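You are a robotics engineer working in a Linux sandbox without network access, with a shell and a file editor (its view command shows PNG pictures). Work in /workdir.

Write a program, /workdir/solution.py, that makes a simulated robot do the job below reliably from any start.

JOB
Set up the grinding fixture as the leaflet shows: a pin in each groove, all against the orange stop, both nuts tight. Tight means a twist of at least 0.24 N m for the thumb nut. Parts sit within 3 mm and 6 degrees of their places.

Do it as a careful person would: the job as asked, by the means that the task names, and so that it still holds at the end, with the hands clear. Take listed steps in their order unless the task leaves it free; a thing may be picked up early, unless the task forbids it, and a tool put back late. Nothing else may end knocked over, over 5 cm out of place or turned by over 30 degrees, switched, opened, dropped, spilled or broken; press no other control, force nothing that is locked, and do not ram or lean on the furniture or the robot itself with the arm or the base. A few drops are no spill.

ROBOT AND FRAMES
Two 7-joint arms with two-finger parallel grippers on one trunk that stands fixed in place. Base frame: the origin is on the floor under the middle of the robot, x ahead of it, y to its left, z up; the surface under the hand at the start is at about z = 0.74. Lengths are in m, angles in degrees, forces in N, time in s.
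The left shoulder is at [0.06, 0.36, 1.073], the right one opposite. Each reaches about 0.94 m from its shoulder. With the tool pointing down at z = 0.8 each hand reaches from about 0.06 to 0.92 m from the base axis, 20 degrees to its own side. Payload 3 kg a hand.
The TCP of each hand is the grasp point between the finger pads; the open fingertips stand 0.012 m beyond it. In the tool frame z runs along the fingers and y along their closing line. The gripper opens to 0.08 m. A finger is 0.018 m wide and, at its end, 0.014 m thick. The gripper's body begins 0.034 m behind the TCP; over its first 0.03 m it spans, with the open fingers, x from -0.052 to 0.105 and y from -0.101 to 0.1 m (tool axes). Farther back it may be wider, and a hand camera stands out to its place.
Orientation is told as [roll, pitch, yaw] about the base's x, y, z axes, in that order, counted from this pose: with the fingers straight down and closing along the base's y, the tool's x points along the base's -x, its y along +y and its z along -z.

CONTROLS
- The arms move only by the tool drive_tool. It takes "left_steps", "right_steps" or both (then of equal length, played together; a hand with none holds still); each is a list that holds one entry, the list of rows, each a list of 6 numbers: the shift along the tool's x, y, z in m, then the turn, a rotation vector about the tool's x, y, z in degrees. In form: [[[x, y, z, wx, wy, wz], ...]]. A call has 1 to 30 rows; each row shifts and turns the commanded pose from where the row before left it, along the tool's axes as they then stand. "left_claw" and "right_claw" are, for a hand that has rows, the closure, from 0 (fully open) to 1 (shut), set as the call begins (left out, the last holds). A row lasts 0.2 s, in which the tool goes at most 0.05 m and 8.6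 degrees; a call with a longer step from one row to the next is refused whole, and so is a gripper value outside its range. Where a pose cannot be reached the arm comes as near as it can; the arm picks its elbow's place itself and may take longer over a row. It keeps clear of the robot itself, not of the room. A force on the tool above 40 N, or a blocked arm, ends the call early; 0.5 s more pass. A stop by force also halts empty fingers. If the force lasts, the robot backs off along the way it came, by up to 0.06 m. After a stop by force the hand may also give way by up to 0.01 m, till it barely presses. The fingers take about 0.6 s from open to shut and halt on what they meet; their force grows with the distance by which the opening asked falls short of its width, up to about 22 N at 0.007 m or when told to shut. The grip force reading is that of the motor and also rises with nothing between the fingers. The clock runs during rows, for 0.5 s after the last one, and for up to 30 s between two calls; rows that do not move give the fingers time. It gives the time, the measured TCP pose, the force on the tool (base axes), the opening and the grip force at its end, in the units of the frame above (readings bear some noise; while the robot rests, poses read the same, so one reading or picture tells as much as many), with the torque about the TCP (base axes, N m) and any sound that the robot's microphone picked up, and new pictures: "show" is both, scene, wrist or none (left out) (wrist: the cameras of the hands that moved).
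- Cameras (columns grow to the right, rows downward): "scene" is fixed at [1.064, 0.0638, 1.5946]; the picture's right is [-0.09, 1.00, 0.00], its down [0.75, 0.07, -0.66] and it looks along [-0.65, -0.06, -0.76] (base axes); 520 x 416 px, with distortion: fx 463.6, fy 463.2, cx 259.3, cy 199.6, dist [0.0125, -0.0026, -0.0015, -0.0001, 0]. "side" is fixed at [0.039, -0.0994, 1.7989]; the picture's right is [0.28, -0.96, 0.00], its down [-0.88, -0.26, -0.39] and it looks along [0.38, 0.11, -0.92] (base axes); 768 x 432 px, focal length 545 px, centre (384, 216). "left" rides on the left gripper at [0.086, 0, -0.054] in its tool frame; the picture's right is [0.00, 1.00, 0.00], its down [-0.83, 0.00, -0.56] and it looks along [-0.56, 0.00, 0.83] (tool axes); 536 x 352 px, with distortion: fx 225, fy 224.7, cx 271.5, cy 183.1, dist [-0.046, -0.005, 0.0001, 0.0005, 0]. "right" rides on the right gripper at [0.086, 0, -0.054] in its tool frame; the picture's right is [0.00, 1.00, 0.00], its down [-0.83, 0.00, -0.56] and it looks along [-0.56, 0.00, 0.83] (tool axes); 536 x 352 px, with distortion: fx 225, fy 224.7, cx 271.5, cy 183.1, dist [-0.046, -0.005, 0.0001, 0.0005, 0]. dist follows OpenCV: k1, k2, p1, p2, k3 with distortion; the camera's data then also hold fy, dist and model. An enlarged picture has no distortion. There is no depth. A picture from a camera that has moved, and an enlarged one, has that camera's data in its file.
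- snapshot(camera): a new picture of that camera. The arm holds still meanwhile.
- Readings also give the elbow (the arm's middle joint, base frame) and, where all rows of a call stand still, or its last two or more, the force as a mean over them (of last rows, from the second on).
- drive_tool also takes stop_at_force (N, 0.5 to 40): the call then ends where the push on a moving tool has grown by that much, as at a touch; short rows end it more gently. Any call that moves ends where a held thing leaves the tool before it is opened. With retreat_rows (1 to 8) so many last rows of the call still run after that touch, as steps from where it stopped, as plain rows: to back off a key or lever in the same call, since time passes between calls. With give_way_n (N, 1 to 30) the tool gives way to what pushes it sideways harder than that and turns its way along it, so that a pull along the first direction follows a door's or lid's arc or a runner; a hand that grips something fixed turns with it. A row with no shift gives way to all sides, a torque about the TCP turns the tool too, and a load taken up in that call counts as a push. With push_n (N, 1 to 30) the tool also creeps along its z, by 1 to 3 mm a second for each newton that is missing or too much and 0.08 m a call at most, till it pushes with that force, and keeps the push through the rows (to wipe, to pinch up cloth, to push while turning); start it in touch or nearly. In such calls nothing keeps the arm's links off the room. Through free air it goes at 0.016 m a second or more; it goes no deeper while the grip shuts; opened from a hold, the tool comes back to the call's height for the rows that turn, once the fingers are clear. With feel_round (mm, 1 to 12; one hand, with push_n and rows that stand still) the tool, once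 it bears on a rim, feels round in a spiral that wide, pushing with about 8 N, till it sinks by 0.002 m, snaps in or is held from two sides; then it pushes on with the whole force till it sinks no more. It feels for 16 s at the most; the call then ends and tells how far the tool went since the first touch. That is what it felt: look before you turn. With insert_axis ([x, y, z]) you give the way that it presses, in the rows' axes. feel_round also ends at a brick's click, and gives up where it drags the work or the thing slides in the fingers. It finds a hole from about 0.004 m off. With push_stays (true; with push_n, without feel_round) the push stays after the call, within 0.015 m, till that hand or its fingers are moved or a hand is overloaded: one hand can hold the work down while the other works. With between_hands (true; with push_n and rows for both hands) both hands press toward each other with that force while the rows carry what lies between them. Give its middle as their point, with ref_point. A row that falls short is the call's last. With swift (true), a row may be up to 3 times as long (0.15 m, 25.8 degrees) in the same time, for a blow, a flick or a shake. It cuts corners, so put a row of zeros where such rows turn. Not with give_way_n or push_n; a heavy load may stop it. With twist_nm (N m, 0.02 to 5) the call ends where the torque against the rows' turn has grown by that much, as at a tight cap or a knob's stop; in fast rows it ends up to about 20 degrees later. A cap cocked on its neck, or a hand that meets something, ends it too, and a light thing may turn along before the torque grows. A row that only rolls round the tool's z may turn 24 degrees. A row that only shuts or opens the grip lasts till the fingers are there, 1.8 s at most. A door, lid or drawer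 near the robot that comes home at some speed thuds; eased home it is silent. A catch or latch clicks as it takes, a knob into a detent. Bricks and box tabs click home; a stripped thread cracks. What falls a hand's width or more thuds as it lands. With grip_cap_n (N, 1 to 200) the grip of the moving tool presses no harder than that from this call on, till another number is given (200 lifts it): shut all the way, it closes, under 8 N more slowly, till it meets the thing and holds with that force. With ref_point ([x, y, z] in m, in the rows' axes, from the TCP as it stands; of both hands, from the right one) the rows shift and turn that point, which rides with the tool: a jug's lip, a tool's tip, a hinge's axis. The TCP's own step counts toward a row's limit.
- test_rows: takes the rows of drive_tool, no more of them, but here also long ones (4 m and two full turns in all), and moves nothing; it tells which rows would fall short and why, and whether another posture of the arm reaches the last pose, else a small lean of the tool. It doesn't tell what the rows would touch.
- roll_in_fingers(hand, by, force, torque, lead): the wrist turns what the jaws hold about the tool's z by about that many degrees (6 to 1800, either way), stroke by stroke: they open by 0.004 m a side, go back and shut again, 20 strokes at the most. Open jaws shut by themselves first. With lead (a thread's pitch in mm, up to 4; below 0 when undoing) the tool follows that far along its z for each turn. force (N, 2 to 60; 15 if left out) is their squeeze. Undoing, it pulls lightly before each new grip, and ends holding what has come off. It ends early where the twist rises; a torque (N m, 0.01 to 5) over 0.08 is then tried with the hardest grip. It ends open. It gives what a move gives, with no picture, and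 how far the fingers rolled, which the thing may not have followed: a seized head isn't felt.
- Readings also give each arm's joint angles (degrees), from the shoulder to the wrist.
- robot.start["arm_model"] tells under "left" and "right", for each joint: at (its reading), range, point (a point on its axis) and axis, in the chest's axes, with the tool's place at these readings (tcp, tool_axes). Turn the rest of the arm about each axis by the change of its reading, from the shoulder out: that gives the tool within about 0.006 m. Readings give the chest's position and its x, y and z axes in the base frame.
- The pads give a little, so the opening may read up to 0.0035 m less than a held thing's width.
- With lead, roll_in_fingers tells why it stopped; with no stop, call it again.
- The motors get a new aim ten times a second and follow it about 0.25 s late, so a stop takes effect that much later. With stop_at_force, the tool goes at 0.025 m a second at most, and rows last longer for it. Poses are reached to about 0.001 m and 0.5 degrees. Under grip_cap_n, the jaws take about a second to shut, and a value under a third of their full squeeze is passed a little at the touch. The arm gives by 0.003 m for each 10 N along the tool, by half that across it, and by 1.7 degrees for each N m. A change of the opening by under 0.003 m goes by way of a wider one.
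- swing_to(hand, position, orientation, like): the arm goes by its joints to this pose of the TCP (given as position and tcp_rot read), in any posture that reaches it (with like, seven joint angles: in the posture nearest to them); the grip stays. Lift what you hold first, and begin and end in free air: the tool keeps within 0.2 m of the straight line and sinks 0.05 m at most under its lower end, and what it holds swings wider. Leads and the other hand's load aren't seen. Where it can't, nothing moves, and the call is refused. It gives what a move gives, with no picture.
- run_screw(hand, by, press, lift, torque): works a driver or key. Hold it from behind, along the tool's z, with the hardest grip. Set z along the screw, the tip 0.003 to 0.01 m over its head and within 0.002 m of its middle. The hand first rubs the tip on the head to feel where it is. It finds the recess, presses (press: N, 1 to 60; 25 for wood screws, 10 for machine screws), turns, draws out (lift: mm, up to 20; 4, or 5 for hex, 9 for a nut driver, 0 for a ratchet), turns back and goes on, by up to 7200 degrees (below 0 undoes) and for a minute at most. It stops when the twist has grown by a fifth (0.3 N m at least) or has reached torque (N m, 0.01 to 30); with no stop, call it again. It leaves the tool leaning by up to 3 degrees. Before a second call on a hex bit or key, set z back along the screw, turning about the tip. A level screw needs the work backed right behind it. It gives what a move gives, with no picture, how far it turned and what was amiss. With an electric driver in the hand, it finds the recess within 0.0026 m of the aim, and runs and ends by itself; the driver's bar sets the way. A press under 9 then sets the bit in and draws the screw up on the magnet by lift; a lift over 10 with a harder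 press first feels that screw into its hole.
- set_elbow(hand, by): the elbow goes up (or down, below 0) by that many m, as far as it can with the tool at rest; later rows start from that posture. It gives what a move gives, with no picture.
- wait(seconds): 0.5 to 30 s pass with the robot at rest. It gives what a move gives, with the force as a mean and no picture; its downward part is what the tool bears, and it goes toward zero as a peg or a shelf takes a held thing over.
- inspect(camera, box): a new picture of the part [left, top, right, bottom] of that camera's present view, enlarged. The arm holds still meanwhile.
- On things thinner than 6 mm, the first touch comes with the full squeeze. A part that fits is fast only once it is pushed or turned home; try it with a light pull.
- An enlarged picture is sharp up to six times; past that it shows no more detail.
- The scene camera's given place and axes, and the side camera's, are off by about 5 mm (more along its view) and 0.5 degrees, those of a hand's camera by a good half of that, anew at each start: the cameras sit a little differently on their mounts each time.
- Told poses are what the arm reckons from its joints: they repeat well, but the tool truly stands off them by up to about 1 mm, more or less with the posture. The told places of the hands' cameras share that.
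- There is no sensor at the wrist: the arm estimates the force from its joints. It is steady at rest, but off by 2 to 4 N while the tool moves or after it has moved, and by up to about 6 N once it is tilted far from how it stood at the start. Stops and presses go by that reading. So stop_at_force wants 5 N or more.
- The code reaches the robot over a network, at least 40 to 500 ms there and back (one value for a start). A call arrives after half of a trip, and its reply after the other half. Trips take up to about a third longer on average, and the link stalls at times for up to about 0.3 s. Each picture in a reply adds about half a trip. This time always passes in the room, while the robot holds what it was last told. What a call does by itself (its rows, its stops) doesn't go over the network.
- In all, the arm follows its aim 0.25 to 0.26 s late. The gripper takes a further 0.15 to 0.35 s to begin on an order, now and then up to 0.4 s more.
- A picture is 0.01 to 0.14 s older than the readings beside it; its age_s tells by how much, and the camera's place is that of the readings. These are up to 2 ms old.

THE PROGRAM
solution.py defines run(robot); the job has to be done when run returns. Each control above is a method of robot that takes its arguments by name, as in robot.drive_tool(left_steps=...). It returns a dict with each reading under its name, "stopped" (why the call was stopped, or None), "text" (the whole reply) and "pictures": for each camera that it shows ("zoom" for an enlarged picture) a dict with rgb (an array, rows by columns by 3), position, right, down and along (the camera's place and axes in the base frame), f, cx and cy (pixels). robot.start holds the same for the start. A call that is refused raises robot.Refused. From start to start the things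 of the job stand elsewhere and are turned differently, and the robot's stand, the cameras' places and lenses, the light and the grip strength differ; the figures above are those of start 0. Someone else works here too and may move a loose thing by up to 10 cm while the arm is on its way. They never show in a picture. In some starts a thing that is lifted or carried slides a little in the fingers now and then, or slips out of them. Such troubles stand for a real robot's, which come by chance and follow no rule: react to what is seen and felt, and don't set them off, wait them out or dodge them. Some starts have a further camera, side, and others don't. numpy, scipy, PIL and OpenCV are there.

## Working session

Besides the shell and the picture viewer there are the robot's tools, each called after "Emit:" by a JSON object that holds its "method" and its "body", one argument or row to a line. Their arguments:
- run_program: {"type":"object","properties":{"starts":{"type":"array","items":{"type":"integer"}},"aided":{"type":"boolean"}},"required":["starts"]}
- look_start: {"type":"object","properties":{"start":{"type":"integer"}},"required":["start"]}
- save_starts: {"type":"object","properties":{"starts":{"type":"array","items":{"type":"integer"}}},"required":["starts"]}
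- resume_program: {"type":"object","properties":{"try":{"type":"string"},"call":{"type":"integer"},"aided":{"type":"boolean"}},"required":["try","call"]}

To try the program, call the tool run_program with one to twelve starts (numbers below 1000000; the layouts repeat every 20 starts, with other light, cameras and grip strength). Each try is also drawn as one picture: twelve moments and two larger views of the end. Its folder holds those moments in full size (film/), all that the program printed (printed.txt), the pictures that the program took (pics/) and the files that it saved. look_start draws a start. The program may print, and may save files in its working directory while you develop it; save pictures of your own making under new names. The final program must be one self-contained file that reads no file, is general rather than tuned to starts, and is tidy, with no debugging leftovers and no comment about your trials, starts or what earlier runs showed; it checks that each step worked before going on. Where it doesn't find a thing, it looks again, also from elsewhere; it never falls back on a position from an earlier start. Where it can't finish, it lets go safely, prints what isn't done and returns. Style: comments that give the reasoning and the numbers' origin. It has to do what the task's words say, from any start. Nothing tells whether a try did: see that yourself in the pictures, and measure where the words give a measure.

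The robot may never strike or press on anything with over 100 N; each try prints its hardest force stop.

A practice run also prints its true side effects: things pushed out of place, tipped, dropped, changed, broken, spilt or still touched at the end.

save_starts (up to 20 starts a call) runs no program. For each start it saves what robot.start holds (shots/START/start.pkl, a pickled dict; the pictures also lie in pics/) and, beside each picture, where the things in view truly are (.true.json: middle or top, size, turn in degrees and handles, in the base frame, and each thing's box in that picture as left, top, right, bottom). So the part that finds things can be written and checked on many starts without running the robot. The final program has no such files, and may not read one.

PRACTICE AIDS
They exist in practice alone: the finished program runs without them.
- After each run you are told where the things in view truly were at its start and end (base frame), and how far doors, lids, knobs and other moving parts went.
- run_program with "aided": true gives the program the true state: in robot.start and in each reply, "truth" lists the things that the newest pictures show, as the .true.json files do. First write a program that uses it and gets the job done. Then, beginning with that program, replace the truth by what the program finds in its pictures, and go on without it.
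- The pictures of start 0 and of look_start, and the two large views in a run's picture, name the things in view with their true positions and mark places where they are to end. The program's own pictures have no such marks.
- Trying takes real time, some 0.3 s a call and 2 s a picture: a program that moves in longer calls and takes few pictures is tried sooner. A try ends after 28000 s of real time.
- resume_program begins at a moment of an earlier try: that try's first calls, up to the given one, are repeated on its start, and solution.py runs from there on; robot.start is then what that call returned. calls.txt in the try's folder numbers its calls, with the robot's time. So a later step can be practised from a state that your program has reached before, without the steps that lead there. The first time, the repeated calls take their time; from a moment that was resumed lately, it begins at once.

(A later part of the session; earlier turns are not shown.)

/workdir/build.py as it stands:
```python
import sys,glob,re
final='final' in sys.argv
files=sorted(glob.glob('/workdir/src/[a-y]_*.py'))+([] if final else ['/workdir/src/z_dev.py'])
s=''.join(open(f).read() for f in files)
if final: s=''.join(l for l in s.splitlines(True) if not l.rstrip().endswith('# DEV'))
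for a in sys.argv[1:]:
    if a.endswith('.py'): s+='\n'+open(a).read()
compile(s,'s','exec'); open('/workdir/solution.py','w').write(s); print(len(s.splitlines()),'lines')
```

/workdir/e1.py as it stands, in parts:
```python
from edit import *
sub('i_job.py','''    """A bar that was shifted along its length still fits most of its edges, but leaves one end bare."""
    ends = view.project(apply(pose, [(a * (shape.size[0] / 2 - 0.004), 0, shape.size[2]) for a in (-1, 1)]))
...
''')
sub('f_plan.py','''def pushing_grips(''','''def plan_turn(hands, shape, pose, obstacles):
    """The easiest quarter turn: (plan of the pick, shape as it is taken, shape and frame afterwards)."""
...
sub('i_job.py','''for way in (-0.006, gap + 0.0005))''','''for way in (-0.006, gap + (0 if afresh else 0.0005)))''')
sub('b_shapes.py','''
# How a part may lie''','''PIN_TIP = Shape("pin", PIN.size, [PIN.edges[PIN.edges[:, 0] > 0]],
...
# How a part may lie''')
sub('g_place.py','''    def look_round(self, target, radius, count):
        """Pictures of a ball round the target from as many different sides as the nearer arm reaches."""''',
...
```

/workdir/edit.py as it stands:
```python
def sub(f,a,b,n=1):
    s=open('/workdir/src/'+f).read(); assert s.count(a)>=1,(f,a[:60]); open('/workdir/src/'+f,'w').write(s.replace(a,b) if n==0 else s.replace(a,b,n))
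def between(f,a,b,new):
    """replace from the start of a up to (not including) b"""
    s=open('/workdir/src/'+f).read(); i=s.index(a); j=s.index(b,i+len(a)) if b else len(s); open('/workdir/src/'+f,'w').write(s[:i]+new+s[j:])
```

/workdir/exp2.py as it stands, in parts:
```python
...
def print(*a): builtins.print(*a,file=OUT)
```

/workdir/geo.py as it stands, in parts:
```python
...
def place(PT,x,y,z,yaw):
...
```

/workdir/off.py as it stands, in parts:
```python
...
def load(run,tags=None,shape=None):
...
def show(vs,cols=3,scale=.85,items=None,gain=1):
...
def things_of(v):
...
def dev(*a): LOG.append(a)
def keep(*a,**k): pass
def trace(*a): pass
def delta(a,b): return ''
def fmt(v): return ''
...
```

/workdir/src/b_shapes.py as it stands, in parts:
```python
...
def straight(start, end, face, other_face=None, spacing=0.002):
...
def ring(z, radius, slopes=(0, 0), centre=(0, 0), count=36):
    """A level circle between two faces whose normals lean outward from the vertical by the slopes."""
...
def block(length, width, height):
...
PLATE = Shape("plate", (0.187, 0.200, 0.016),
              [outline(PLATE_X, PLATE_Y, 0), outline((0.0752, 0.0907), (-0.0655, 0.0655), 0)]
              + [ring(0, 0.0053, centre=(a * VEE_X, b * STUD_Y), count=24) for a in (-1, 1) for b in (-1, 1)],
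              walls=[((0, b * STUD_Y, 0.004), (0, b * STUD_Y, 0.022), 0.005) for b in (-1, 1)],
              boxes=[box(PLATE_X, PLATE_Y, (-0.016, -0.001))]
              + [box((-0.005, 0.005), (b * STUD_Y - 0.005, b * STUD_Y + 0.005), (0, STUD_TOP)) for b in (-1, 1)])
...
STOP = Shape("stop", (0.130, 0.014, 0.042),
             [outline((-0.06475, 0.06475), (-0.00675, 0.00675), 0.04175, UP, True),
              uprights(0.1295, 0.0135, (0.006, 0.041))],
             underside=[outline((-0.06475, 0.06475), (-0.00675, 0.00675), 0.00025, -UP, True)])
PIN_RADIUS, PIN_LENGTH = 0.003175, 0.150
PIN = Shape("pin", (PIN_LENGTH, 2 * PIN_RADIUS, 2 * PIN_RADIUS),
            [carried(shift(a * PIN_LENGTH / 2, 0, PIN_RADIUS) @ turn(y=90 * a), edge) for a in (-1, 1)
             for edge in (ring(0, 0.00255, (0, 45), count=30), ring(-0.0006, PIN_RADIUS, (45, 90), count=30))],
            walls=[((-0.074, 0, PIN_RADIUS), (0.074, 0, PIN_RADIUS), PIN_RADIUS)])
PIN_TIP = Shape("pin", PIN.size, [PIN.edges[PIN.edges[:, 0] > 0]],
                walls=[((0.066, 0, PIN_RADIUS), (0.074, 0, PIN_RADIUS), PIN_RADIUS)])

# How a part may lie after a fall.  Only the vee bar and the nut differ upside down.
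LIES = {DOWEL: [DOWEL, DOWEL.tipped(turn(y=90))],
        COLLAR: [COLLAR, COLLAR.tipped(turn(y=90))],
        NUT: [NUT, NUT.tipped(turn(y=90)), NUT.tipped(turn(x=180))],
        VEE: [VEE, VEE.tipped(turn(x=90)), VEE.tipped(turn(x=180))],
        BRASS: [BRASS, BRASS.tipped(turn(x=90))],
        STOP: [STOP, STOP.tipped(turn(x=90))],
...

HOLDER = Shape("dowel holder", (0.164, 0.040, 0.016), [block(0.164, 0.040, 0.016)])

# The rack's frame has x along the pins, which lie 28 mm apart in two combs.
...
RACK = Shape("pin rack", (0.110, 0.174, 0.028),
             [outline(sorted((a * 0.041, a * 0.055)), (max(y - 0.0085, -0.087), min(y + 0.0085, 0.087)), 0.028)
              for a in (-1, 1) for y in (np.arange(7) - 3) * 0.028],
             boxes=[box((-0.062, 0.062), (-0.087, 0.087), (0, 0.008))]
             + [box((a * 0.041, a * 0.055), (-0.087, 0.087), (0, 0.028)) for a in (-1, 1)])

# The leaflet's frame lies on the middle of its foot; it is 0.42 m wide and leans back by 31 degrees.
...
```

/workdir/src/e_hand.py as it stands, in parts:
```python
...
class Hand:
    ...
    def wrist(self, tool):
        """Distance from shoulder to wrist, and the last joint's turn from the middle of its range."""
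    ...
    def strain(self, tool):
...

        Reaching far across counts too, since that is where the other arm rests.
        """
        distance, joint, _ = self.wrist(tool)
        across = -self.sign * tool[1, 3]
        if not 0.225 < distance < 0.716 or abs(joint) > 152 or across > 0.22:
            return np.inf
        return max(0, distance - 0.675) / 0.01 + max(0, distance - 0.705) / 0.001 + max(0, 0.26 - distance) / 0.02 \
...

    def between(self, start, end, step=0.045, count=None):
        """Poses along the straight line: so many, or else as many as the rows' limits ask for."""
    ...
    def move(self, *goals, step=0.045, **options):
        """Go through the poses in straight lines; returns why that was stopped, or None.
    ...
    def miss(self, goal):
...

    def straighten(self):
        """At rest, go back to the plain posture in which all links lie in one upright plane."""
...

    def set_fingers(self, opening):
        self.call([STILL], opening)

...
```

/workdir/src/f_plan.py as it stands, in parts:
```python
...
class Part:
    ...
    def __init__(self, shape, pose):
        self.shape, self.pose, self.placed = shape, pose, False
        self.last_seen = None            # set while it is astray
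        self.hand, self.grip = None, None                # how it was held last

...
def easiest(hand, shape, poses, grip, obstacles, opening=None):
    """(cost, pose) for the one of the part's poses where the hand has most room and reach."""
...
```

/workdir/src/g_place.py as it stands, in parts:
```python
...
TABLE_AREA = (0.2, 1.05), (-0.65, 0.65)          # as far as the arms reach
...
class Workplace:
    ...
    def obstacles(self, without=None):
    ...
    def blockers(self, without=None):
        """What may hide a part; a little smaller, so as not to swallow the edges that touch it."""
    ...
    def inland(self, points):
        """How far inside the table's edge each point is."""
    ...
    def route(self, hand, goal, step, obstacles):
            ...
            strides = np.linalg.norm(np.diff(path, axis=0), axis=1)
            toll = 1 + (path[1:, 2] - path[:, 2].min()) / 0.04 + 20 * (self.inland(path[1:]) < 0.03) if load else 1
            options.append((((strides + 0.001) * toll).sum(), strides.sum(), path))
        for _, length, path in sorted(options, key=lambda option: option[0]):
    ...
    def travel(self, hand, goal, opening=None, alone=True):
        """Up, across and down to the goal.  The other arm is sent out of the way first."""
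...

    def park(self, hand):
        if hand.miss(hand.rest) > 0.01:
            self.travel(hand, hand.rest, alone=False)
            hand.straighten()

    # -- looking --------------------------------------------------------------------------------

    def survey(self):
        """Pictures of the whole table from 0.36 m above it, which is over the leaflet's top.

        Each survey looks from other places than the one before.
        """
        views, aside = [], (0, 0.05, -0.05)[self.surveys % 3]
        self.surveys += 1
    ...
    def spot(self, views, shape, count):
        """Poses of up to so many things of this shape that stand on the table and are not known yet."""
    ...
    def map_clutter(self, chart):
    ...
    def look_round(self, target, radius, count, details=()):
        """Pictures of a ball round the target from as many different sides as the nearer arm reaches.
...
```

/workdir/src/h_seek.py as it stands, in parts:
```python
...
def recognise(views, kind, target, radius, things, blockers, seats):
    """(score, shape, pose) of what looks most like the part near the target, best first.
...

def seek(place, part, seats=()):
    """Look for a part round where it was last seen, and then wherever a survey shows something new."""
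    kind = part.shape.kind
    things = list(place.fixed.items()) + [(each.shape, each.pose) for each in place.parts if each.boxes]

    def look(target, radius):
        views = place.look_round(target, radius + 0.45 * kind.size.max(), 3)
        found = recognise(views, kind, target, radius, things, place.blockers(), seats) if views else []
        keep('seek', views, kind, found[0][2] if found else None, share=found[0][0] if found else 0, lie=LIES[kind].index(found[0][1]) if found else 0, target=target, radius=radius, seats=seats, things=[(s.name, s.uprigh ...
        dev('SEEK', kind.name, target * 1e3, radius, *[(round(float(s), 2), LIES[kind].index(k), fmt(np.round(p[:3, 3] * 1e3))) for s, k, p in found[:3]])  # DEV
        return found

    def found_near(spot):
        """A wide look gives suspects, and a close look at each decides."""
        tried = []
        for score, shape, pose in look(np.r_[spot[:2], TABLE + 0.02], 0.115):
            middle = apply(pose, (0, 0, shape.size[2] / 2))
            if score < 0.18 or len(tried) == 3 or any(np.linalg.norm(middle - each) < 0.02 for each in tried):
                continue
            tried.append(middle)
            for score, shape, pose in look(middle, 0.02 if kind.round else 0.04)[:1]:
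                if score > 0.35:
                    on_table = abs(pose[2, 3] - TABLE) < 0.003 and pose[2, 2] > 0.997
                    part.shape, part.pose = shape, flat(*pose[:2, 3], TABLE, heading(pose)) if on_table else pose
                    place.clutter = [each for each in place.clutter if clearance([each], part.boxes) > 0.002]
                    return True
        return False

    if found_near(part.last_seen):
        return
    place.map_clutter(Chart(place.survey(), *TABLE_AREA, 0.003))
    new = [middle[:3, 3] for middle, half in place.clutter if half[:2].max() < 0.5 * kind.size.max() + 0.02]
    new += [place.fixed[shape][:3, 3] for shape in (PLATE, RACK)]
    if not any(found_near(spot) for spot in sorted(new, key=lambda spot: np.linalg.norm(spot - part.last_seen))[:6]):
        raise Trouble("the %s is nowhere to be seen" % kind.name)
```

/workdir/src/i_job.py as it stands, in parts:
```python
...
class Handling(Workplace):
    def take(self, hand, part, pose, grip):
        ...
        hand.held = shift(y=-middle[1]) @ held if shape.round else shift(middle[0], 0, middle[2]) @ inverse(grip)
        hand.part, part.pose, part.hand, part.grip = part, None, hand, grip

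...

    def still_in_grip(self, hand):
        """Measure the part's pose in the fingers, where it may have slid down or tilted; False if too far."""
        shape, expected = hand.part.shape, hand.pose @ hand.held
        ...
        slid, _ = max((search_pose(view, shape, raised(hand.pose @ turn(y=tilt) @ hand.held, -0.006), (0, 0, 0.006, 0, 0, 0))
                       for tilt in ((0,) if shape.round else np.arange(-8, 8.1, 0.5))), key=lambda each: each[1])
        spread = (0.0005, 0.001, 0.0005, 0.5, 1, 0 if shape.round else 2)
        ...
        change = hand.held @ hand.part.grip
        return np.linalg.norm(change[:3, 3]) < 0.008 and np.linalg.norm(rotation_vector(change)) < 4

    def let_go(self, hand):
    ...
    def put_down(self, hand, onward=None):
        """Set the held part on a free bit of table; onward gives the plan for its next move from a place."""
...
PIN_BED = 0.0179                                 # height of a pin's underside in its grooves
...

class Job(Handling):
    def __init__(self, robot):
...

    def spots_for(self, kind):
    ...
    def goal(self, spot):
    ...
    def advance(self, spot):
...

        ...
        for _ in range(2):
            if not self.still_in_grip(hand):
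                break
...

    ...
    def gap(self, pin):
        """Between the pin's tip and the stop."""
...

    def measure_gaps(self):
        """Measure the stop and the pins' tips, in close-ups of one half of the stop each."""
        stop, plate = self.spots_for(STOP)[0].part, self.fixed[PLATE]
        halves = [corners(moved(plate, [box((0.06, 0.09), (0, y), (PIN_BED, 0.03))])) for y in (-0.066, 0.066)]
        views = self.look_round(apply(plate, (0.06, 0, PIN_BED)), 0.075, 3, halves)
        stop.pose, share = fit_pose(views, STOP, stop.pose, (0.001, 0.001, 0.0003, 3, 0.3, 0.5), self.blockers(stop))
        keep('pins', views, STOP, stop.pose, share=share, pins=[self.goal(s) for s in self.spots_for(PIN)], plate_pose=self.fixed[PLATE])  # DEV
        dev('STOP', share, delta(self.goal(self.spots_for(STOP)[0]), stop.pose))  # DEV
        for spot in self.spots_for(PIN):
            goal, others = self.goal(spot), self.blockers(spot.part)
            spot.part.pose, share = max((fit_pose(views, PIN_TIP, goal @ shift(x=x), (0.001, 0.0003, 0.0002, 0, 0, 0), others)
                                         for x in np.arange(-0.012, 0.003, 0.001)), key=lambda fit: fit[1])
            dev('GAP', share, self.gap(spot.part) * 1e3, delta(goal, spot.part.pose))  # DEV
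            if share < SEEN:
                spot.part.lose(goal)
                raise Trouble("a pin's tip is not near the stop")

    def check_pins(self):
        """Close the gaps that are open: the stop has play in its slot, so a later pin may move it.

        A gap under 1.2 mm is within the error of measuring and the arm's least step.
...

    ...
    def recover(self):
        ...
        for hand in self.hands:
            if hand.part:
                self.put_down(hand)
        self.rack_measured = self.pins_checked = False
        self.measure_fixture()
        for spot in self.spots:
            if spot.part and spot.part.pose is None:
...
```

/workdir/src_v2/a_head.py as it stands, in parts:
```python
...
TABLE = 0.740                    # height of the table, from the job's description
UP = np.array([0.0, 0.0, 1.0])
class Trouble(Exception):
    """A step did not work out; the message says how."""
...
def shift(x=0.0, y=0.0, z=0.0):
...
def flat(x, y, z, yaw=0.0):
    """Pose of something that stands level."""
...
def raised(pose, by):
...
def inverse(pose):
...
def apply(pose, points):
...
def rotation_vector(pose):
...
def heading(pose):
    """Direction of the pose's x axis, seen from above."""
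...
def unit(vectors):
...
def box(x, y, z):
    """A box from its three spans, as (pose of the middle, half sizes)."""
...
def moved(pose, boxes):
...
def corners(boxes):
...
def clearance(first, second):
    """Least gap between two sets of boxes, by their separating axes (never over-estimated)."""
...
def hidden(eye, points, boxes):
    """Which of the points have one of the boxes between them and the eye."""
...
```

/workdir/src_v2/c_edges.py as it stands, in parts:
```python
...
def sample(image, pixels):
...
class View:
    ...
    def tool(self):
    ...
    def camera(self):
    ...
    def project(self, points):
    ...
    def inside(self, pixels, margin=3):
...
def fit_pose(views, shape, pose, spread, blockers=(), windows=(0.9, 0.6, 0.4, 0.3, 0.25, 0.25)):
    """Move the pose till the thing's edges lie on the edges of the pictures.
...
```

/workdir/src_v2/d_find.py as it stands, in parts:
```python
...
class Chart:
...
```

View /workdir/view/a.png

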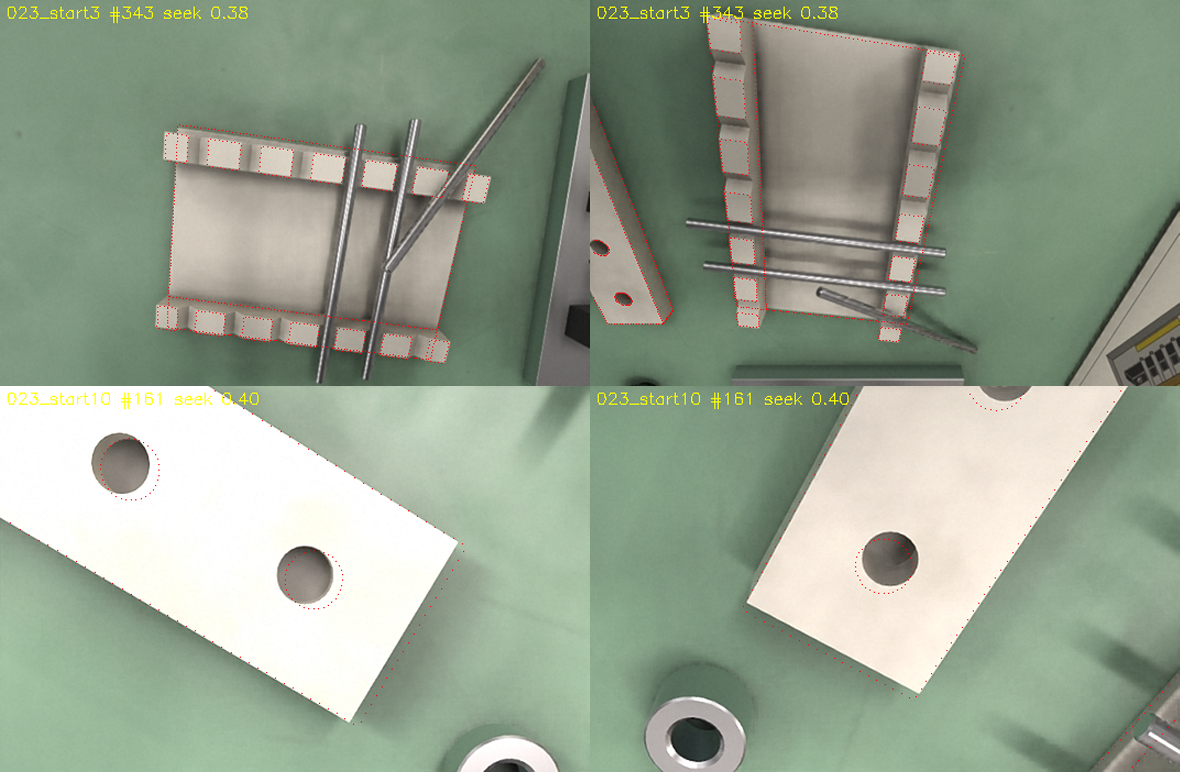

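```bash
cd /workdir && cat > e2.py <<'E'
from edit import *
sub('b_shapes.py','''[block(0.164, 0.040, 0.016)])''','''
               [block(0.164, 0.040, 0.016)] + [ring(0.016, 0.0053, centre=(x, 0)) for x in (-0.06, -0.02, 0.02, 0.06)])''')
sub('b_shapes.py','(0.164, 0.040, 0.016), \n','(0.164, 0.040, 0.016),\n')
sub('b_shapes.py','''              for a in (-1, 1) for y in (np.arange(7) - 3) * 0.028],
''','''              for a in (-1, 1) for y in (np.arange(7) - 3) * 0.028]
             + [straight((a * x, -0.087, 0.008), (a * x, 0.087, 0.008), (a * face, 0, 0))
                for a in (-1, 1) for x, face in ((0.041, -1), (0.055, 1), (0.062, 1))],
''')
between('h_seek.py','def seek(',None,'''def seek(place, part, seats=()):
    """Look for a part round where it was last seen, and then wherever a survey shows something new.

    From near by a part scores over 0.5 (a pin over 0.4), while holes and shadows reach 0.35 to 0.45.  So
    the search goes on till it is sure, and a find that came to nothing counts for less the next time.
    """
    kind, searched, suspects = part.shape.kind, [], []
    known = list(place.fixed.items()) + [(each.shape, each.pose) for each in place.parts if each.boxes]

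    def look(target, radius):
        views = place.look_round(target, radius + 0.45 * kind.size.max(), 3)
        things = [(shape, fit_pose(views, shape, pose, (0.002, 0.002, 0, 0, 0, 0.5), windows=(2, 1, 0.5))[0])
                  for shape, pose in known]
        found = recognise(views, kind, target, radius, things, place.blockers(), seats) if views else []
        keep('seek', views, kind, found[0][2] if found else None, share=found[0][0] if found else 0, lie=LIES[kind].index(found[0][1]) if found else 0, target=target, radius=radius, seats=seats, things=[(s.name, s.upright, p) for s, p in things])  # DEV
        dev('SEEK', kind.name, target * 1e3, radius, *[(round(float(s), 2), LIES[kind].index(k), fmt(np.round(p[:3, 3] * 1e3))) for s, k, p in found[:3]])  # DEV
        return found

    def sure_near(spot):
        """A wide look gives suspects, and each of them gets a close look."""
        if count_near(np.r_[spot[:2], TABLE], searched, 0.05):
            return False
        searched.append(np.r_[spot[:2], TABLE])
        tried = []
        for rough, shape, pose in look(searched[-1] + 0.02 * UP, 0.115):
            middle = apply(pose, (0, 0, shape.size[2] / 2))
            if rough < 0.18 or len(tried) == 3 or count_near(middle, tried, 0.02):
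                continue
            tried.append(middle)
            for score, shape, pose in look(middle, 0.02 if kind.round else 0.04)[:1]:
                if score > 0.35:
                    suspects.append((score - 0.06 * count_near(pose[:3, 3], part.finds, 0.02), shape, pose))
                    if suspects[-1][0] > (0.47 if kind is PIN else 0.5):
                        return True
        return False

    if not sure_near(part.last_seen):
        place.map_clutter(Chart(place.survey(), *TABLE_AREA, 0.003))
        new = [middle[:3, 3] for middle, half in place.clutter if half[:2].max() < 0.5 * kind.size.max() + 0.02]
        new += [place.fixed[shape][:3, 3] for shape in (PLATE, RACK)]
        any(sure_near(spot) for spot in sorted(new, key=lambda spot: np.linalg.norm(spot - part.last_seen))[:6])
    if not suspects:
        raise Trouble("the %s is nowhere to be seen" % kind.name)
    _, part.shape, pose = max(suspects, key=lambda suspect: suspect[0])
    on_table = abs(pose[2, 3] - TABLE) < 0.003 and pose[2, 2] > 0.997
    part.pose = flat(*pose[:2, 3], TABLE, heading(pose)) if on_table else pose
    part.finds.append(pose[:3, 3])
    place.clutter = [each for each in place.clutter if clearance([each], part.boxes) > 0.002]
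''')
sub('h_seek.py','def seek(','''def count_near(point, others, distance):
    return sum(np.linalg.norm(point - other) < distance for other in others)


def seek(''')
sub('f_plan.py','''        self.last_seen = None            # set while it is astray
''','''        self.last_seen, self.finds = None, []            # where it went astray, and where it seemed to be since
''')
sub('i_job.py','hand.part, part.pose, part.hand, part.grip = part, None, hand, grip','hand.part, part.pose, part.hand, part.grip, part.finds = part, None, hand, grip, []')
# tilt compensation
sub('i_job.py','''    def still_in_grip(self, hand):
        """Measure the part's pose in the fingers, where it may have slid down or tilted; False if too far."""''','''    def still_in_grip(self, hand, goal):
        """Measure the part's pose in the fingers, where it may have slid or tilted; False if too far for the goal."""''')
sub('i_job.py','''        return np.linalg.norm(change[:3, 3]) < 0.008 and np.linalg.norm(rotation_vector(change)) < 4
''','''        tilt = np.linalg.norm(rotation_vector(change))
        room = easiest(hand, shape, [goal], inverse(hand.held), self.obstacles())[0] < np.inf
        return np.linalg.norm(change[:3, 3]) < 0.008 and tilt < (9 if room else 4)
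''')
sub('i_job.py','self.still_in_grip(hand):','self.still_in_grip(hand, plan.place):')
sub('i_job.py','np.arange(-8, 8.1, 0.5)','np.arange(-10, 10.1, 0.5)')
# backward pointing
sub('e_hand.py','''        Reaching far across counts too, since that is where the other arm rests.
        """''','''        Reaching far across counts too, since that is where the other arm rests.  A hand that lies
        nearly level may not point back toward its shoulder.
        """''')
sub('e_hand.py','''        if not 0.225 < distance < 0.716 or abs(joint) > 152 or across > 0.22:
''','''        backward = tool[2, 2] > -0.7 and tool[:2, 2] @ unit(tool[:2, 3] - self.shoulder[:2]) < -0.2
        if not 0.225 < distance < 0.716 or abs(joint) > 152 or across > 0.22 or backward:
''')
between('e_hand.py','    def straighten(self):','    def set_fingers','''    def swing_to_rest(self):
        """Go to rest by the joints, into the plain posture in which all links lie in one upright plane."""
        azimuth = self.wrist(self.rest)[2]
        self.reading = self.robot.swing_to(hand=self.side, position=self.rest[:3, 3].tolist(), orientation=[0, 0, 0],
                                           like=[azimuth, -25, 0, 145, 0, 60, azimuth])
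        trace(self, 'SWING')  # DEV

''')
between('g_place.py','    def park(self','    # -- looking','''    def park(self, hand):
        """An arm that has run a joint to its end gets out of that by rising and swinging."""
        if hand.miss(hand.rest) > 0.01:
            try:
                self.travel(hand, hand.rest, alone=False)
            except Trouble:
                if hand.part:
                    raise
                hand.move(raised(hand.pose, max(0, 1.0 - hand.pose[2, 3])))
            if hand.askew > 12 or hand.miss(hand.rest) > 0.01:
                hand.swing_to_rest()

''')
sub('i_job.py','''            if hand.part:
                self.put_down(hand)
        self.rack_measured''','''            if hand.part:
                self.put_down(hand)
            if hand.askew > 30:
                self.park(hand)
        self.rack_measured''')
sub('g_place.py','''            toll = 1 + (path[1:, 2] - path[:, 2].min()) / 0.04 + 20 * (self.inland(path[1:]) < 0.03) if load else 1
''','''            # What falls from higher up, or near the table's edge, is more likely to get away.
            toll = 1 + (path[1:, 2] - path[:, 2].min()) / 0.04 + 20 * ramp(-self.inland(path[1:]), -0.11, 0) ** 2 \\
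                if load else 1
''')
E
python3 e2.py && python3 build.py x_drop.py && cat > t25.py <<'E'
from off import *
import time
for r in ['023_start3','023_start9','023_start17','022_start11']:
    for v in load(r,['rack'])[:1]: print(r,round(v.d['share'],2),round(fit_pose([v],RACK,v.pose,(0.003,0.003,0.0005,0,0,2),windows=(1.5,1,.6,.4,.3,.25))[1],2))
for r,idx in (('023_start3',(2,3,15)),('023_start10',(2,3,5,7))):
    V=load(r,['seek']); c=sorted(set(v.d['call'] for v in V))
    for k in idx:
        W=[v for v in V if v.d['call']==c[k]]; v=W[0]; t=time.time()
        things=[(s,fit_pose(W,s,p,(0.002,0.002,0,0,0,0.5),windows=(2,1,.5))[0]) for s,p in things_of(v)]
        bl=[(m,h-.001) for s,p in things for m,h in moved(p,s.boxes)]
        f=recognise(W,v.shape,v.d['target'],v.d['radius'],things,bl,v.d['seats'])
        print(r,k,v.d['radius'],round(v.d['share'],2),[(round(float(s),2),np.round(p[:3,3]*1e3).tolist()) for s,_,p in f[:3]],round(time.time()-t))
E
python3 t25.py; for s in 16 9 17 0 12 3; do echo $s $(grep -E "^GAP" runs/023_start$s/dev.txt | head -18| awk '{printf "%.2f:%.1f ", $2,$3}'); done
```

```text
2107 lines
023_start3 0.93 0.59
023_start9 0.93 0.76
023_start17 0.88 0.62
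022_start11 0.91 0.59
023_start3 2 0.115 0.37 [(0.39, [627.0, 246.0, 757.0]), (0.33, [636.0, 139.0, 761.0]), (0.33, [618.0, 231.0, 758.0])] 8
023_start3 3 0.04 0.38 [(0.37, [624.0, 231.0, 760.0]), (0.36, [621.0, 232.0, 762.0]), (0.35, [618.0, 232.0, 760.0])] 2
023_start3 15 0.04 0.48 [(0.48, [649.0, 144.0, 760.0]), (0.38, [630.0, 147.0, 766.0]), (0.37, [650.0, 146.0, 760.0])] 2
023_start10 2 0.115 0.39 [(0.36, [521.0, 191.0, 767.0]), (0.32, [522.0, 218.0, 768.0]), (0.32, [509.0, 191.0, 767.0])] 3
023_start10 3 0.02 0.4 [(0.34, [445.0, 194.0, 753.0]), (0.33, [437.0, 188.0, 751.0]), (0.33, [430.0, 206.0, 752.0])] 1
023_start10 5 0.02 0.49 [(0.38, [525.0, 193.0, 767.0]), (0.38, [519.0, 193.0, 766.0]), (0.38, [536.0, 187.0, 768.0])] 1
023_start10 7 0.02 0.4 [(0.33, [438.0, 188.0, 752.0]), (0.33, [445.0, 194.0, 752.0]), (0.32, [431.0, 200.0, 752.0])] 1
16 0.71:-0.2 0.72:0.2 0.71:-0.3 0.72:-0.1 0.77:0.0 0.84:-0.1 0.74:-0.1 0.67:0.2 0.69:-0.6 0.74:-0.3 0.72:-0.2 0.74:-0.8
9 0.84:0.3 0.83:-0.0 0.75:-0.0 0.77:0.2 0.79:1.2 0.76:0.2 0.73:0.0 0.69:-0.3 0.67:-0.2 0.71:-0.0 0.70:0.9 0.77:-1.8
17 0.68:0.1 0.70:0.8 0.72:-1.5 0.78:-1.5 0.85:-1.6 0.84:-1.5 0.69:-0.4 0.65:0.3 0.73:-0.2 0.77:-0.5 0.75:-0.3 0.80:-0.2 0.69:-0.2 0.64:0.5 0.69:-0.1 0.66:-1.2 0.68:0.1 0.70:-0.1
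0 0.76:0.1 0.76:0.2 0.76:0.2 0.74:0.3 0.79:0.3 0.78:0.4 0.75:0.2 0.79:0.2 0.72:0.2 0.75:0.2 0.74:0.2 0.70:0.5 0.72:-0.2 0.80:-0.2 0.81:-0.1 0.73:-0.0 0.81:0.1 0.79:0.2
12 0.51:0.1 0.56:2.1 0.57:1.9 0.57:2.0 0.57:-1.0 0.59:0.0 0.54:-0.1 0.60:1.8 0.59:1.8 0.51:-0.2 0.51:0.5 0.60:-0.2 0.52:0.8 0.56:0.0 0.61:1.8 0.54:-0.0 0.50:-0.2 0.56:0.3
3 0.75:0.3 0.70:0.3 0.66:0.3 0.69:0.1 0.68:0.4 0.73:0.3 0.73:0.1 0.66:0.1 0.70:1.7 0.74:-1.1 0.71:0.0 0.69:-0.2 0.70:-0.2 0.70:1.5 0.62:-0.4 0.67:-0.5 0.69:-0.6 0.79:-0.8
```

```bash
cd /workdir && python3 - <<'E'
from edit import *
sub('b_shapes.py','''(np.arange(7) - 3) * 0.028]
             + [straight((a * x, -0.087, 0.008), (a * x, 0.087, 0.008), (a * face, 0, 0))
                for a in (-1, 1) for x, face in ((0.041, -1), (0.055, 1), (0.062, 1))],
''','''(np.arange(7) - 3) * 0.028],
''')
E
cat > t26.py <<'E'
from off import *
V=load('023_start12',['pins'])[:9]; U=load('023_start17',['pins'])[:9]
show([V[1],V[4],V[7],U[2],U[5],U[8]],cols=3,scale=.95,items=lambda v:[(STOP,v.pose)]+[(PIN_TIP,p) for p in v.d['pins']])
E
python3 t26.py
```

```text
(no output)
```

View /workdir/view/a.png

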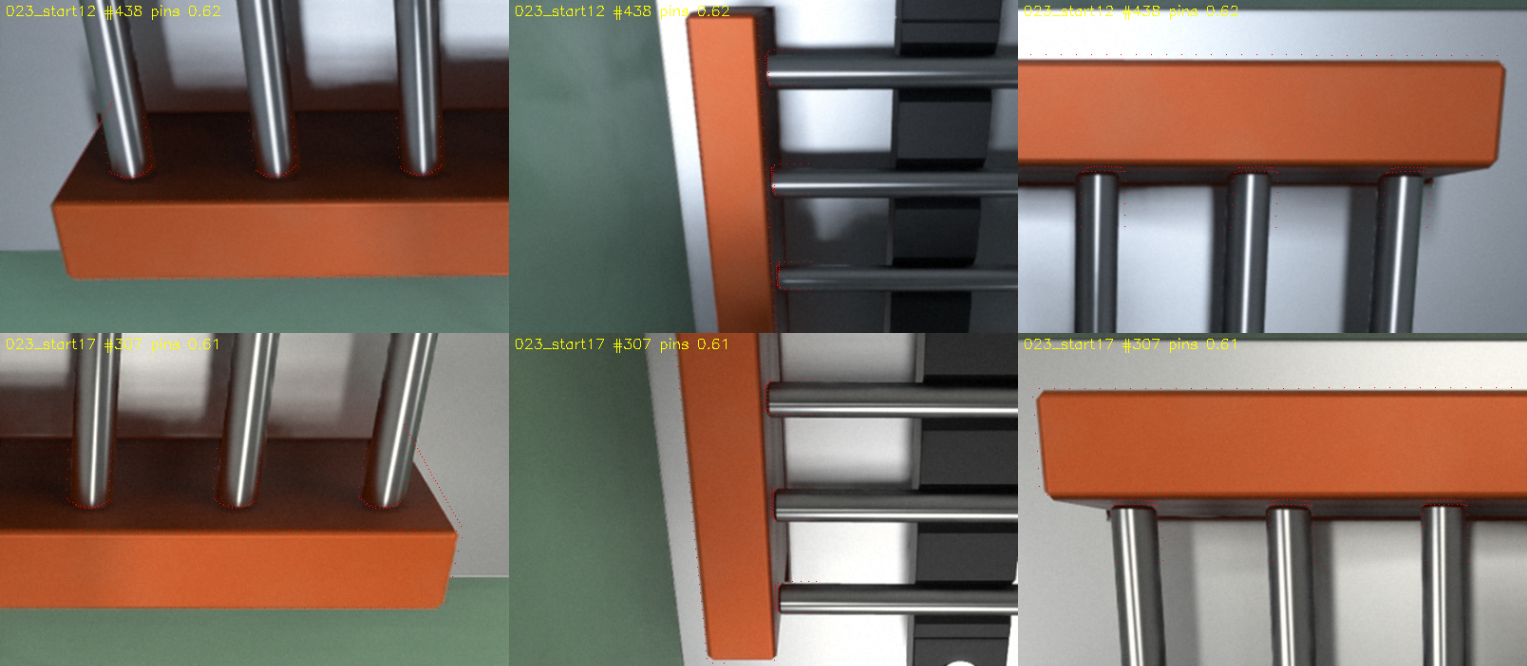

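```bash
cd /workdir && cat > t27.py <<'E'
from off import *
def pin_gap(view, goal, stop):
    x, y = np.meshgrid(np.arange(0.052, 0.079, 0.0001), np.linspace(-0.003, 0.003, 25))
    points = apply(goal, np.dstack([x, y, np.full(x.shape, 2 * PIN_RADIUS)]))
    pixels = view.project(points)
    if not view.inside(pixels).all() or hidden(view.camera[:3, 3], points[12, -45], moved(stop, STOP.boxes)): return None
    strip = sample(view.tone, pixels).sum(2); strip -= strip.mean(0)
    pattern = strip[:, :80].mean(1)
    tip = points[12, np.argmax(np.cumsum(pattern @ strip / (pattern @ pattern) - 0.5))]
    return abs(apply(inverse(stop), tip)[1]) - STOP.size[1] / 2 - 0.0006, pattern.std()/view.grain
for s in (16,9,17,0,12,3):
    V=load(f'023_start{s}',['pins'])
    for k in (0,len(V)-9):
        W=V[k:k+9]; G=[[] for _ in range(6)]; C=[]
        for i,v in enumerate(W):
            st,sh=fit_pose([v],STOP,v.pose,(0.002,0.002,0,0,0,0.5),windows=(1.5,1,.6,.4,.3))
            for j,g in enumerate(v.d['pins']):
                r=pin_gap(v,g,st)
                if r: G[j].append(r[0]*1e3); C.append(r[1])
        print(s,k,' | '.join(' '.join('%.1f'%x for x in g) for g in G),'C%.0f'%min(C))
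E
python3 t27.py
```

```text
16 0 -0.4 0.2 -0.0 -0.0 -0.4 | -0.1 0.4 0.2 0.3 -0.1 | -0.3 0.2 -0.1 -0.1 -0.5 | -0.3 0.2 0.1 2.2 -0.5 | -0.2 0.3 1.9 2.5 -0.4 | -0.3 0.4 -0.5 -0.3 -0.5 C26
16 9 -0.4 0.1 -0.2 -0.1 -0.4 | -0.2 0.2 -0.0 0.3 -0.1 | -0.6 -0.1 -0.1 -0.2 -0.5 | -0.7 -0.1 1.5 2.1 -0.7 | -0.7 -0.1 1.9 2.3 -0.4 | -0.8 -0.2 -0.5 -0.4 -0.5 C25
9 0 0.2 0.0 -0.4 0.1 0.2 | 2.0 -0.1 2.5 -0.1 0.2 | 1.9 0.3 -0.2 -0.1 0.6 | 0.0 0.0 0.1 -0.0 0.6 | 1.0 1.3 2.7 0.9 0.9 | -0.0 2.7 2.7 0.0 0.5 C21
9 9 0.3 0.0 -0.6 -0.1 -0.0 | -0.1 0.6 2.0 -0.2 0.2 | -0.1 -0.1 -0.3 -0.2 0.5 | -0.0 -0.1 -0.1 -0.1 0.5 | 0.9 2.0 2.3 0.8 0.9 | -0.1 2.3 2.4 -0.0 0.6 C22
17 0 -0.8 -0.0 -0.2 -0.2 -0.2 | -0.3 0.2 0.5 0.4 0.5 | -0.4 0.1 0.3 0.1 0.5 | -0.8 -0.0 2.1 2.2 -0.2 | -0.5 0.0 2.0 2.5 0.2 | -0.7 0.1 -0.6 -0.2 0.2 C19
17 27 -0.9 0.0 -0.1 -0.1 -0.3 | -0.3 0.3 0.4 0.5 0.5 | -0.5 -0.0 0.1 0.1 0.1 | -1.1 -0.2 -0.2 2.1 -0.4 | -0.7 -0.3 1.8 2.4 -0.1 | -0.9 -0.4 -0.7 -0.4 C22
0 0 -0.2 -0.1 0.1 -0.0 0.4 | -0.1 -0.2 -0.1 0.0 0.4 | -0.0 -0.1 -0.0 -0.1 0.5 | -0.1 -0.0 -0.0 -0.2 0.4 | 0.0 -0.0 0.0 -0.3 0.4 | 0.0 0.2 0.3 -0.2 0.6 C26
0 27 -0.3 0.1 -0.0 -0.6 0.1 | -0.3 -0.3 -0.1 -0.5 0.2 | -0.4 -0.3 -0.2 -0.4 0.2 | -0.2 -0.3 -0.1 -0.5 0.1 | -0.2 -0.5 -0.2 -0.6 0.1 | -0.2 -0.2 -0.1 -0.4 0.1 C31
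12 0 -0.8 -0.1 -0.1 0.1 0.5 | -1.1 -0.1 -0.3 -0.3 2.0 | -0.9 0.2 0.5 0.1 2.2 | -0.9 0.0 0.2 -0.1 0.2 | -0.8 -0.1 0.1 0.2 0.0 | -1.1 -0.1 -0.9 -0.4 -0.3 C10
12 36 -0.8 0.5 -0.4 -0.2 0.2 0.2 | -1.0 0.4 -0.5 -0.3 2.0 | -1.0 0.5 0.2 -0.3 2.1 | -1.1 -0.1 1.4 -0.2 0.0 | -1.0 -0.4 -0.1 2.8 -0.2 | -1.4 -0.5 -1.1 -0.7 -0.6 C16
3 0 -0.6 -0.3 0.1 -0.0 -0.0 | -0.6 -0.4 -0.0 0.0 0.2 | -0.3 -0.1 0.2 0.2 0.4 | -0.6 -0.3 -0.2 -0.2 0.0 | -0.2 -0.3 2.0 2.5 0.5 0.5 | -0.3 -0.4 -0.4 -0.0 0.2 0.2 C24
3 54 -0.7 0.2 -0.1 0.1 0.1 | -1.0 0.0 -0.3 -0.2 -0.1 | -0.9 0.1 -0.1 -0.1 0.0 | -1.0 -0.2 -0.2 2.0 -0.3 | -0.7 -0.3 2.0 2.3 0.2 | -0.8 -0.5 -0.6 -0.4 -0.2 C26
```

```bash
cd /workdir && cat > e3.py <<'E'
from edit import *
between('b_shapes.py','PIN_TIP =','\n# How a part may lie','')
between('i_job.py','    def measure_gaps(self):','    def check_pins','''    def measure_gaps(self):
        """Measure the stop, and each pin against it within the same close-ups, so that the arm's error cancels."""
        stop, plate = self.spots_for(STOP)[0].part, self.fixed[PLATE]
        halves = [corners(moved(plate, [box((0.04, 0.09), (0, y), (PIN_BED, 0.03))])) for y in (-0.066, 0.066)]
        views, others = self.look_round(apply(plate, (0.06, 0, PIN_BED)), 0.075, 3, halves), self.blockers(stop)
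        stop.pose, share = fit_pose(views, STOP, stop.pose, (0.001, 0.001, 0.0003, 3, 0.3, 0.5), others)
        keep('pins', views, STOP, stop.pose, share=share, pins=[self.goal(s) for s in self.spots_for(PIN)], plate_pose=self.fixed[PLATE])  # DEV
        dev('STOP', share, delta(self.goal(self.spots_for(STOP)[0]), stop.pose))  # DEV
        stops = [fit_pose([view], STOP, stop.pose, (0.002, 0.002, 0, 0, 0, 0.5), others, (1.5, 1, 0.6, 0.4, 0.3))[0]
                 for view in views]
        for spot in self.spots_for(PIN):
            pin = spot.part
            tips = [pin_tip(view, self.goal(spot), self.blockers(pin)) for view in views]
            gaps = [abs(apply(inverse(pose), tip)[1]) - STOP.size[1] / 2 for pose, tip in zip(stops, tips) if tip is not None]
            dev('GAP', np.array(gaps) * 1e3, self.gap(pin) * 1e3)  # DEV
            if gaps:                     # the stop's shadow can make a gap look wider, but nothing makes it narrower
                pin.pose = self.goal(spot)
                pin.pose = pin.pose @ shift(x=self.gap(pin) - np.percentile(gaps, 30))

''')
sub('i_job.py','''class Job(Handling):''','''def pin_tip(view, goal, blockers):
    """Where the stripes of light and shade along a laid pin end; None if the view does not show that."""
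    along, across = np.meshgrid(np.arange(0.042, 0.079, 0.0001), np.linspace(-0.003, 0.003, 25))
    points = apply(goal, np.dstack([along, across, np.full(along.shape, 2 * PIN_RADIUS)]))
    ridge = points[12]
    if not view.inside(view.project(points)).all() or hidden(view.camera[:3, 3], ridge[along[12] < 0.0745], blockers).any():
        return None
    strip = sample(view.tone, view.project(points)).sum(2)
    strip -= strip.mean(0)
    pattern = strip[:, :80].mean(1)
    last = np.argmax(np.cumsum(pattern @ strip / (pattern @ pattern) - 0.4))
    return ridge[last] + 0.0006 * goal[:3, 0]            # the chamfer


class Job(Handling):''')
E
python3 e3.py && cat > t27.py <<'E'
from off import *
for s in (16,9,17,0,12,3):
    V=load(f'023_start{s}',['pins'])
    W=V[:9]; G=[[] for _ in range(6)]
    for i,v in enumerate(W):
        st,sh=fit_pose([v],STOP,v.pose,(0.002,0.002,0,0,0,0.5),windows=(1.5,1,.6,.4,.3))
        for j,g in enumerate(v.d['pins']):
            t=pin_tip(v,g,[(m,h-.001) for m,h in moved(st,STOP.boxes)])
            if t is not None: G[j].append((abs(apply(inverse(st),t)[1])-.007)*1e3)
    print(s,' | '.join(' '.join('%.1f'%x for x in g) for g in G))
E
python3 t27.py; python3 build.py x_drop.py; sed -n 1,40p t15.py | head -30
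```

```text
16 -0.2 0.1 0.1 -0.3 | 0.1 0.3 0.3 0.0 | -0.2 0.1 -0.0 -0.4 | -0.4 0.2 0.0 -0.5 | -0.2 25.0 10.0 -0.4 | -0.3 24.1 20.0 -0.3
9 25.7 21.9 27.0 0.2 | 25.9 0.3 26.3 -0.2 | 26.1 0.6 25.3 -0.2 | 0.0 0.1 0.2 -0.1 | 1.0 26.8 26.8 0.8 | 0.1 25.6 0.1 -0.1
17 -0.5 -0.1 -0.1 0.0 | -0.1 0.5 0.5 24.7 | -0.3 0.5 0.2 25.0 | -0.8 22.8 -0.1 -0.1 | -0.4 25.5 23.1 0.2 | -0.7 25.4 24.0 0.3
0 -0.1 0.1 0.2 0.1 | -0.1 -0.2 -0.1 0.0 | -0.0 -0.2 -0.0 -0.1 | -0.0 -0.1 0.1 -0.1 | 0.1 -0.0 0.0 -0.3 | 0.4 0.2 0.3 -0.0
12 -0.7 0.0 0.1 25.8 | -1.2 -0.3 -0.3 25.8 | -1.1 0.3 0.2 25.8 | -1.0 0.3 0.0 25.0 | -0.9 0.4 0.1 -0.1 | -1.1 -0.7 -0.3 -0.3
3 -0.6 0.1 -0.0 -0.0 | -0.6 -0.0 0.0 -0.0 | -0.3 0.3 0.2 0.3 | -0.6 24.1 -0.1 0.1 | -0.3 25.3 0.4 0.5 | -0.3 25.7 9.4 0.4
2119 lines
from off import *
for n,key in LAY.items():
    LOG.clear(); j=job_of(key); out=[]
    for S,c in {HOLDER:1,DOWEL:4}.items():
        E=sorted([(a[2]**2*max(a[3]),a[2],max(a[3])) for a in LOG if a[0]=='EDGES' and a[1]==S.name],reverse=True)
        f=lambda e:'%02d*%02d'%(e[1]*100,e[2]*100)
        out.append(S.name[:2]+' '+f(E[c-1])+('/'+f(E[c]) if len(E)>c else ''))
    print(n,len(j.parts),' '.join(out),flush=True)
    pickle.dump((j.fixed[PLATE],{S.name:p for S,p in j.fixed.items()},[(p.shape.name,p.pose) for p in j.parts],j.clutter,j.table,j.walls),open(f'data/lay{n}.pkl','wb'))
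```

```bash
cd /workdir && python3 - <<'E'
from edit import *
sub('i_job.py','np.arange(0.042, 0.079, 0.0001)','np.arange(0.052, 0.079, 0.0001)')
sub('i_job.py','box((0.04, 0.09), (0, y)','box((0.05, 0.09), (0, y)')
sub('i_job.py','''    last = np.argmax(np.cumsum(pattern @ strip / (pattern @ pattern) - 0.4))
    return''','''    if pattern.std() < 6 * view.grain:   # a pin's stripes are over 10 times the grain, so it ends sooner
        return ridge[0]
    last = np.argmax(np.cumsum(pattern @ strip / (pattern @ pattern) - 0.4))
    return''')
E
cat >> t27.py <<'E'
    G=[[] for _ in range(5)]
    for v in W:
        for j,g in enumerate(v.d['pins'][:5]):
            t=pin_tip(v,g@shift(y=.011),[(m,h-.001) for m,h in moved(v.pose,STOP.boxes)])
            if t is not None: G[j].append((abs(apply(inverse(v.pose),t)[1])-.007)*1e3)
    print('   absent',[round(np.percentile(g,30)) for g in G])
E
python3 t27.py; python3 build.py x_drop.py; timeout 550 python3 t15.py 2>&1 | tr '\n' ';'
```

```text
16 -0.5 0.1 -0.2 -0.0 -0.5 | -0.2 0.4 0.1 0.2 -0.2 | -0.5 0.2 -0.3 -0.2 -0.6 | -0.5 0.1 -0.2 -0.3 -0.6 | -0.3 0.2 -0.2 2.3 -0.5 | -0.4 0.2 -0.7 -0.4 -0.6
   absent [14, 23, 23, 7, 14]
9 0.1 -0.1 -0.5 0.0 0.2 | 0.1 -0.2 2.4 -0.2 0.1 | 0.0 0.2 -0.2 -0.2 0.6 | -0.1 -0.1 0.1 -0.1 0.5 | 1.0 1.1 1.2 0.7 0.9 | -0.1 0.3 0.2 -0.1 0.4
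   absent [8, 24, 24, 8, 3]
17 -0.9 -0.1 -0.3 -0.2 -0.3 | -0.4 0.1 0.4 0.4 0.4 | -0.5 -0.0 0.2 0.0 0.3 | -0.9 -0.1 -0.2 -0.3 -0.2 | -0.5 0.0 -0.2 2.3 0.1 | -0.8 -0.0 -0.7 -0.3 0.1
   absent [14, 23, 23, 6, 13]
0 -0.3 -0.2 -0.0 -0.1 0.3 | -0.2 -0.3 -0.1 -0.1 0.3 | -0.1 -0.2 -0.1 -0.2 0.4 | -0.2 -0.2 -0.0 -0.3 0.3 | -0.1 -0.1 -0.1 -0.4 0.3 | -0.1 0.1 0.2 -0.3 0.5
   absent [4, 23, 23, 7, 15]
12 -0.9 -0.2 -0.2 0.1 0.3 | -1.2 -0.2 -0.4 -0.3 1.8 | -1.0 0.1 0.3 -0.0 2.0 | -1.0 -0.1 0.1 -0.1 -0.0 | -0.9 -0.2 0.0 0.1 -0.1 | -1.2 -0.2 -1.0 -0.4 -0.4
   absent [14, 9, 14, 23, 2]
3 -0.7 -0.3 -0.0 -0.0 -0.1 | -0.7 -0.4 -0.1 -0.1 -0.0 | -0.3 -0.2 0.1 0.1 0.3 | -0.7 -0.4 -0.3 -0.2 0.0 | -0.3 -0.3 0.1 2.3 0.4 0.4 | -0.4 -0.4 -0.5 -0.1 0.1 0.1
   absent [14, 6, 23, 13, 8]
2121 lines
0 18 do 94*87/59*28 do 93*49/69*31;1 18 do 94*86/48*43 do 94*51/69*26;2 18 do 94*79/52*40 do 95*49/73*26;3 18 do 95*86/60*34 do 97*55/71*32;4 18 do 94*88/59*35 do 95*66/70*33;5 18 do 94*79/53*47 do 93*50/72*26;6 18 do 91*75/57*45 do 93*42/69*44;7 18 do 93*82/52*46 do 95*57/72*31;8 18 do 94*86/52*44 do 92*55/73*28;9 18 do 91*84/58*46 do 97*55/66*29;11 18 do 95*79/50*47 do 92*55/73*28;12 18 do 95*83/60*30 do 89*47/76*20;13 18 do 95*87/60*29 do 96*59/73*33;15 18 do 95*90/49*51 do 97*70/68*35;17 18 do 94*81/60*25 do 93*40/72*31;18 18 do 94*81/51*50 do 95*61/72*26;19 18 do 94*87/60*40 do 97*50/73*32;
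```

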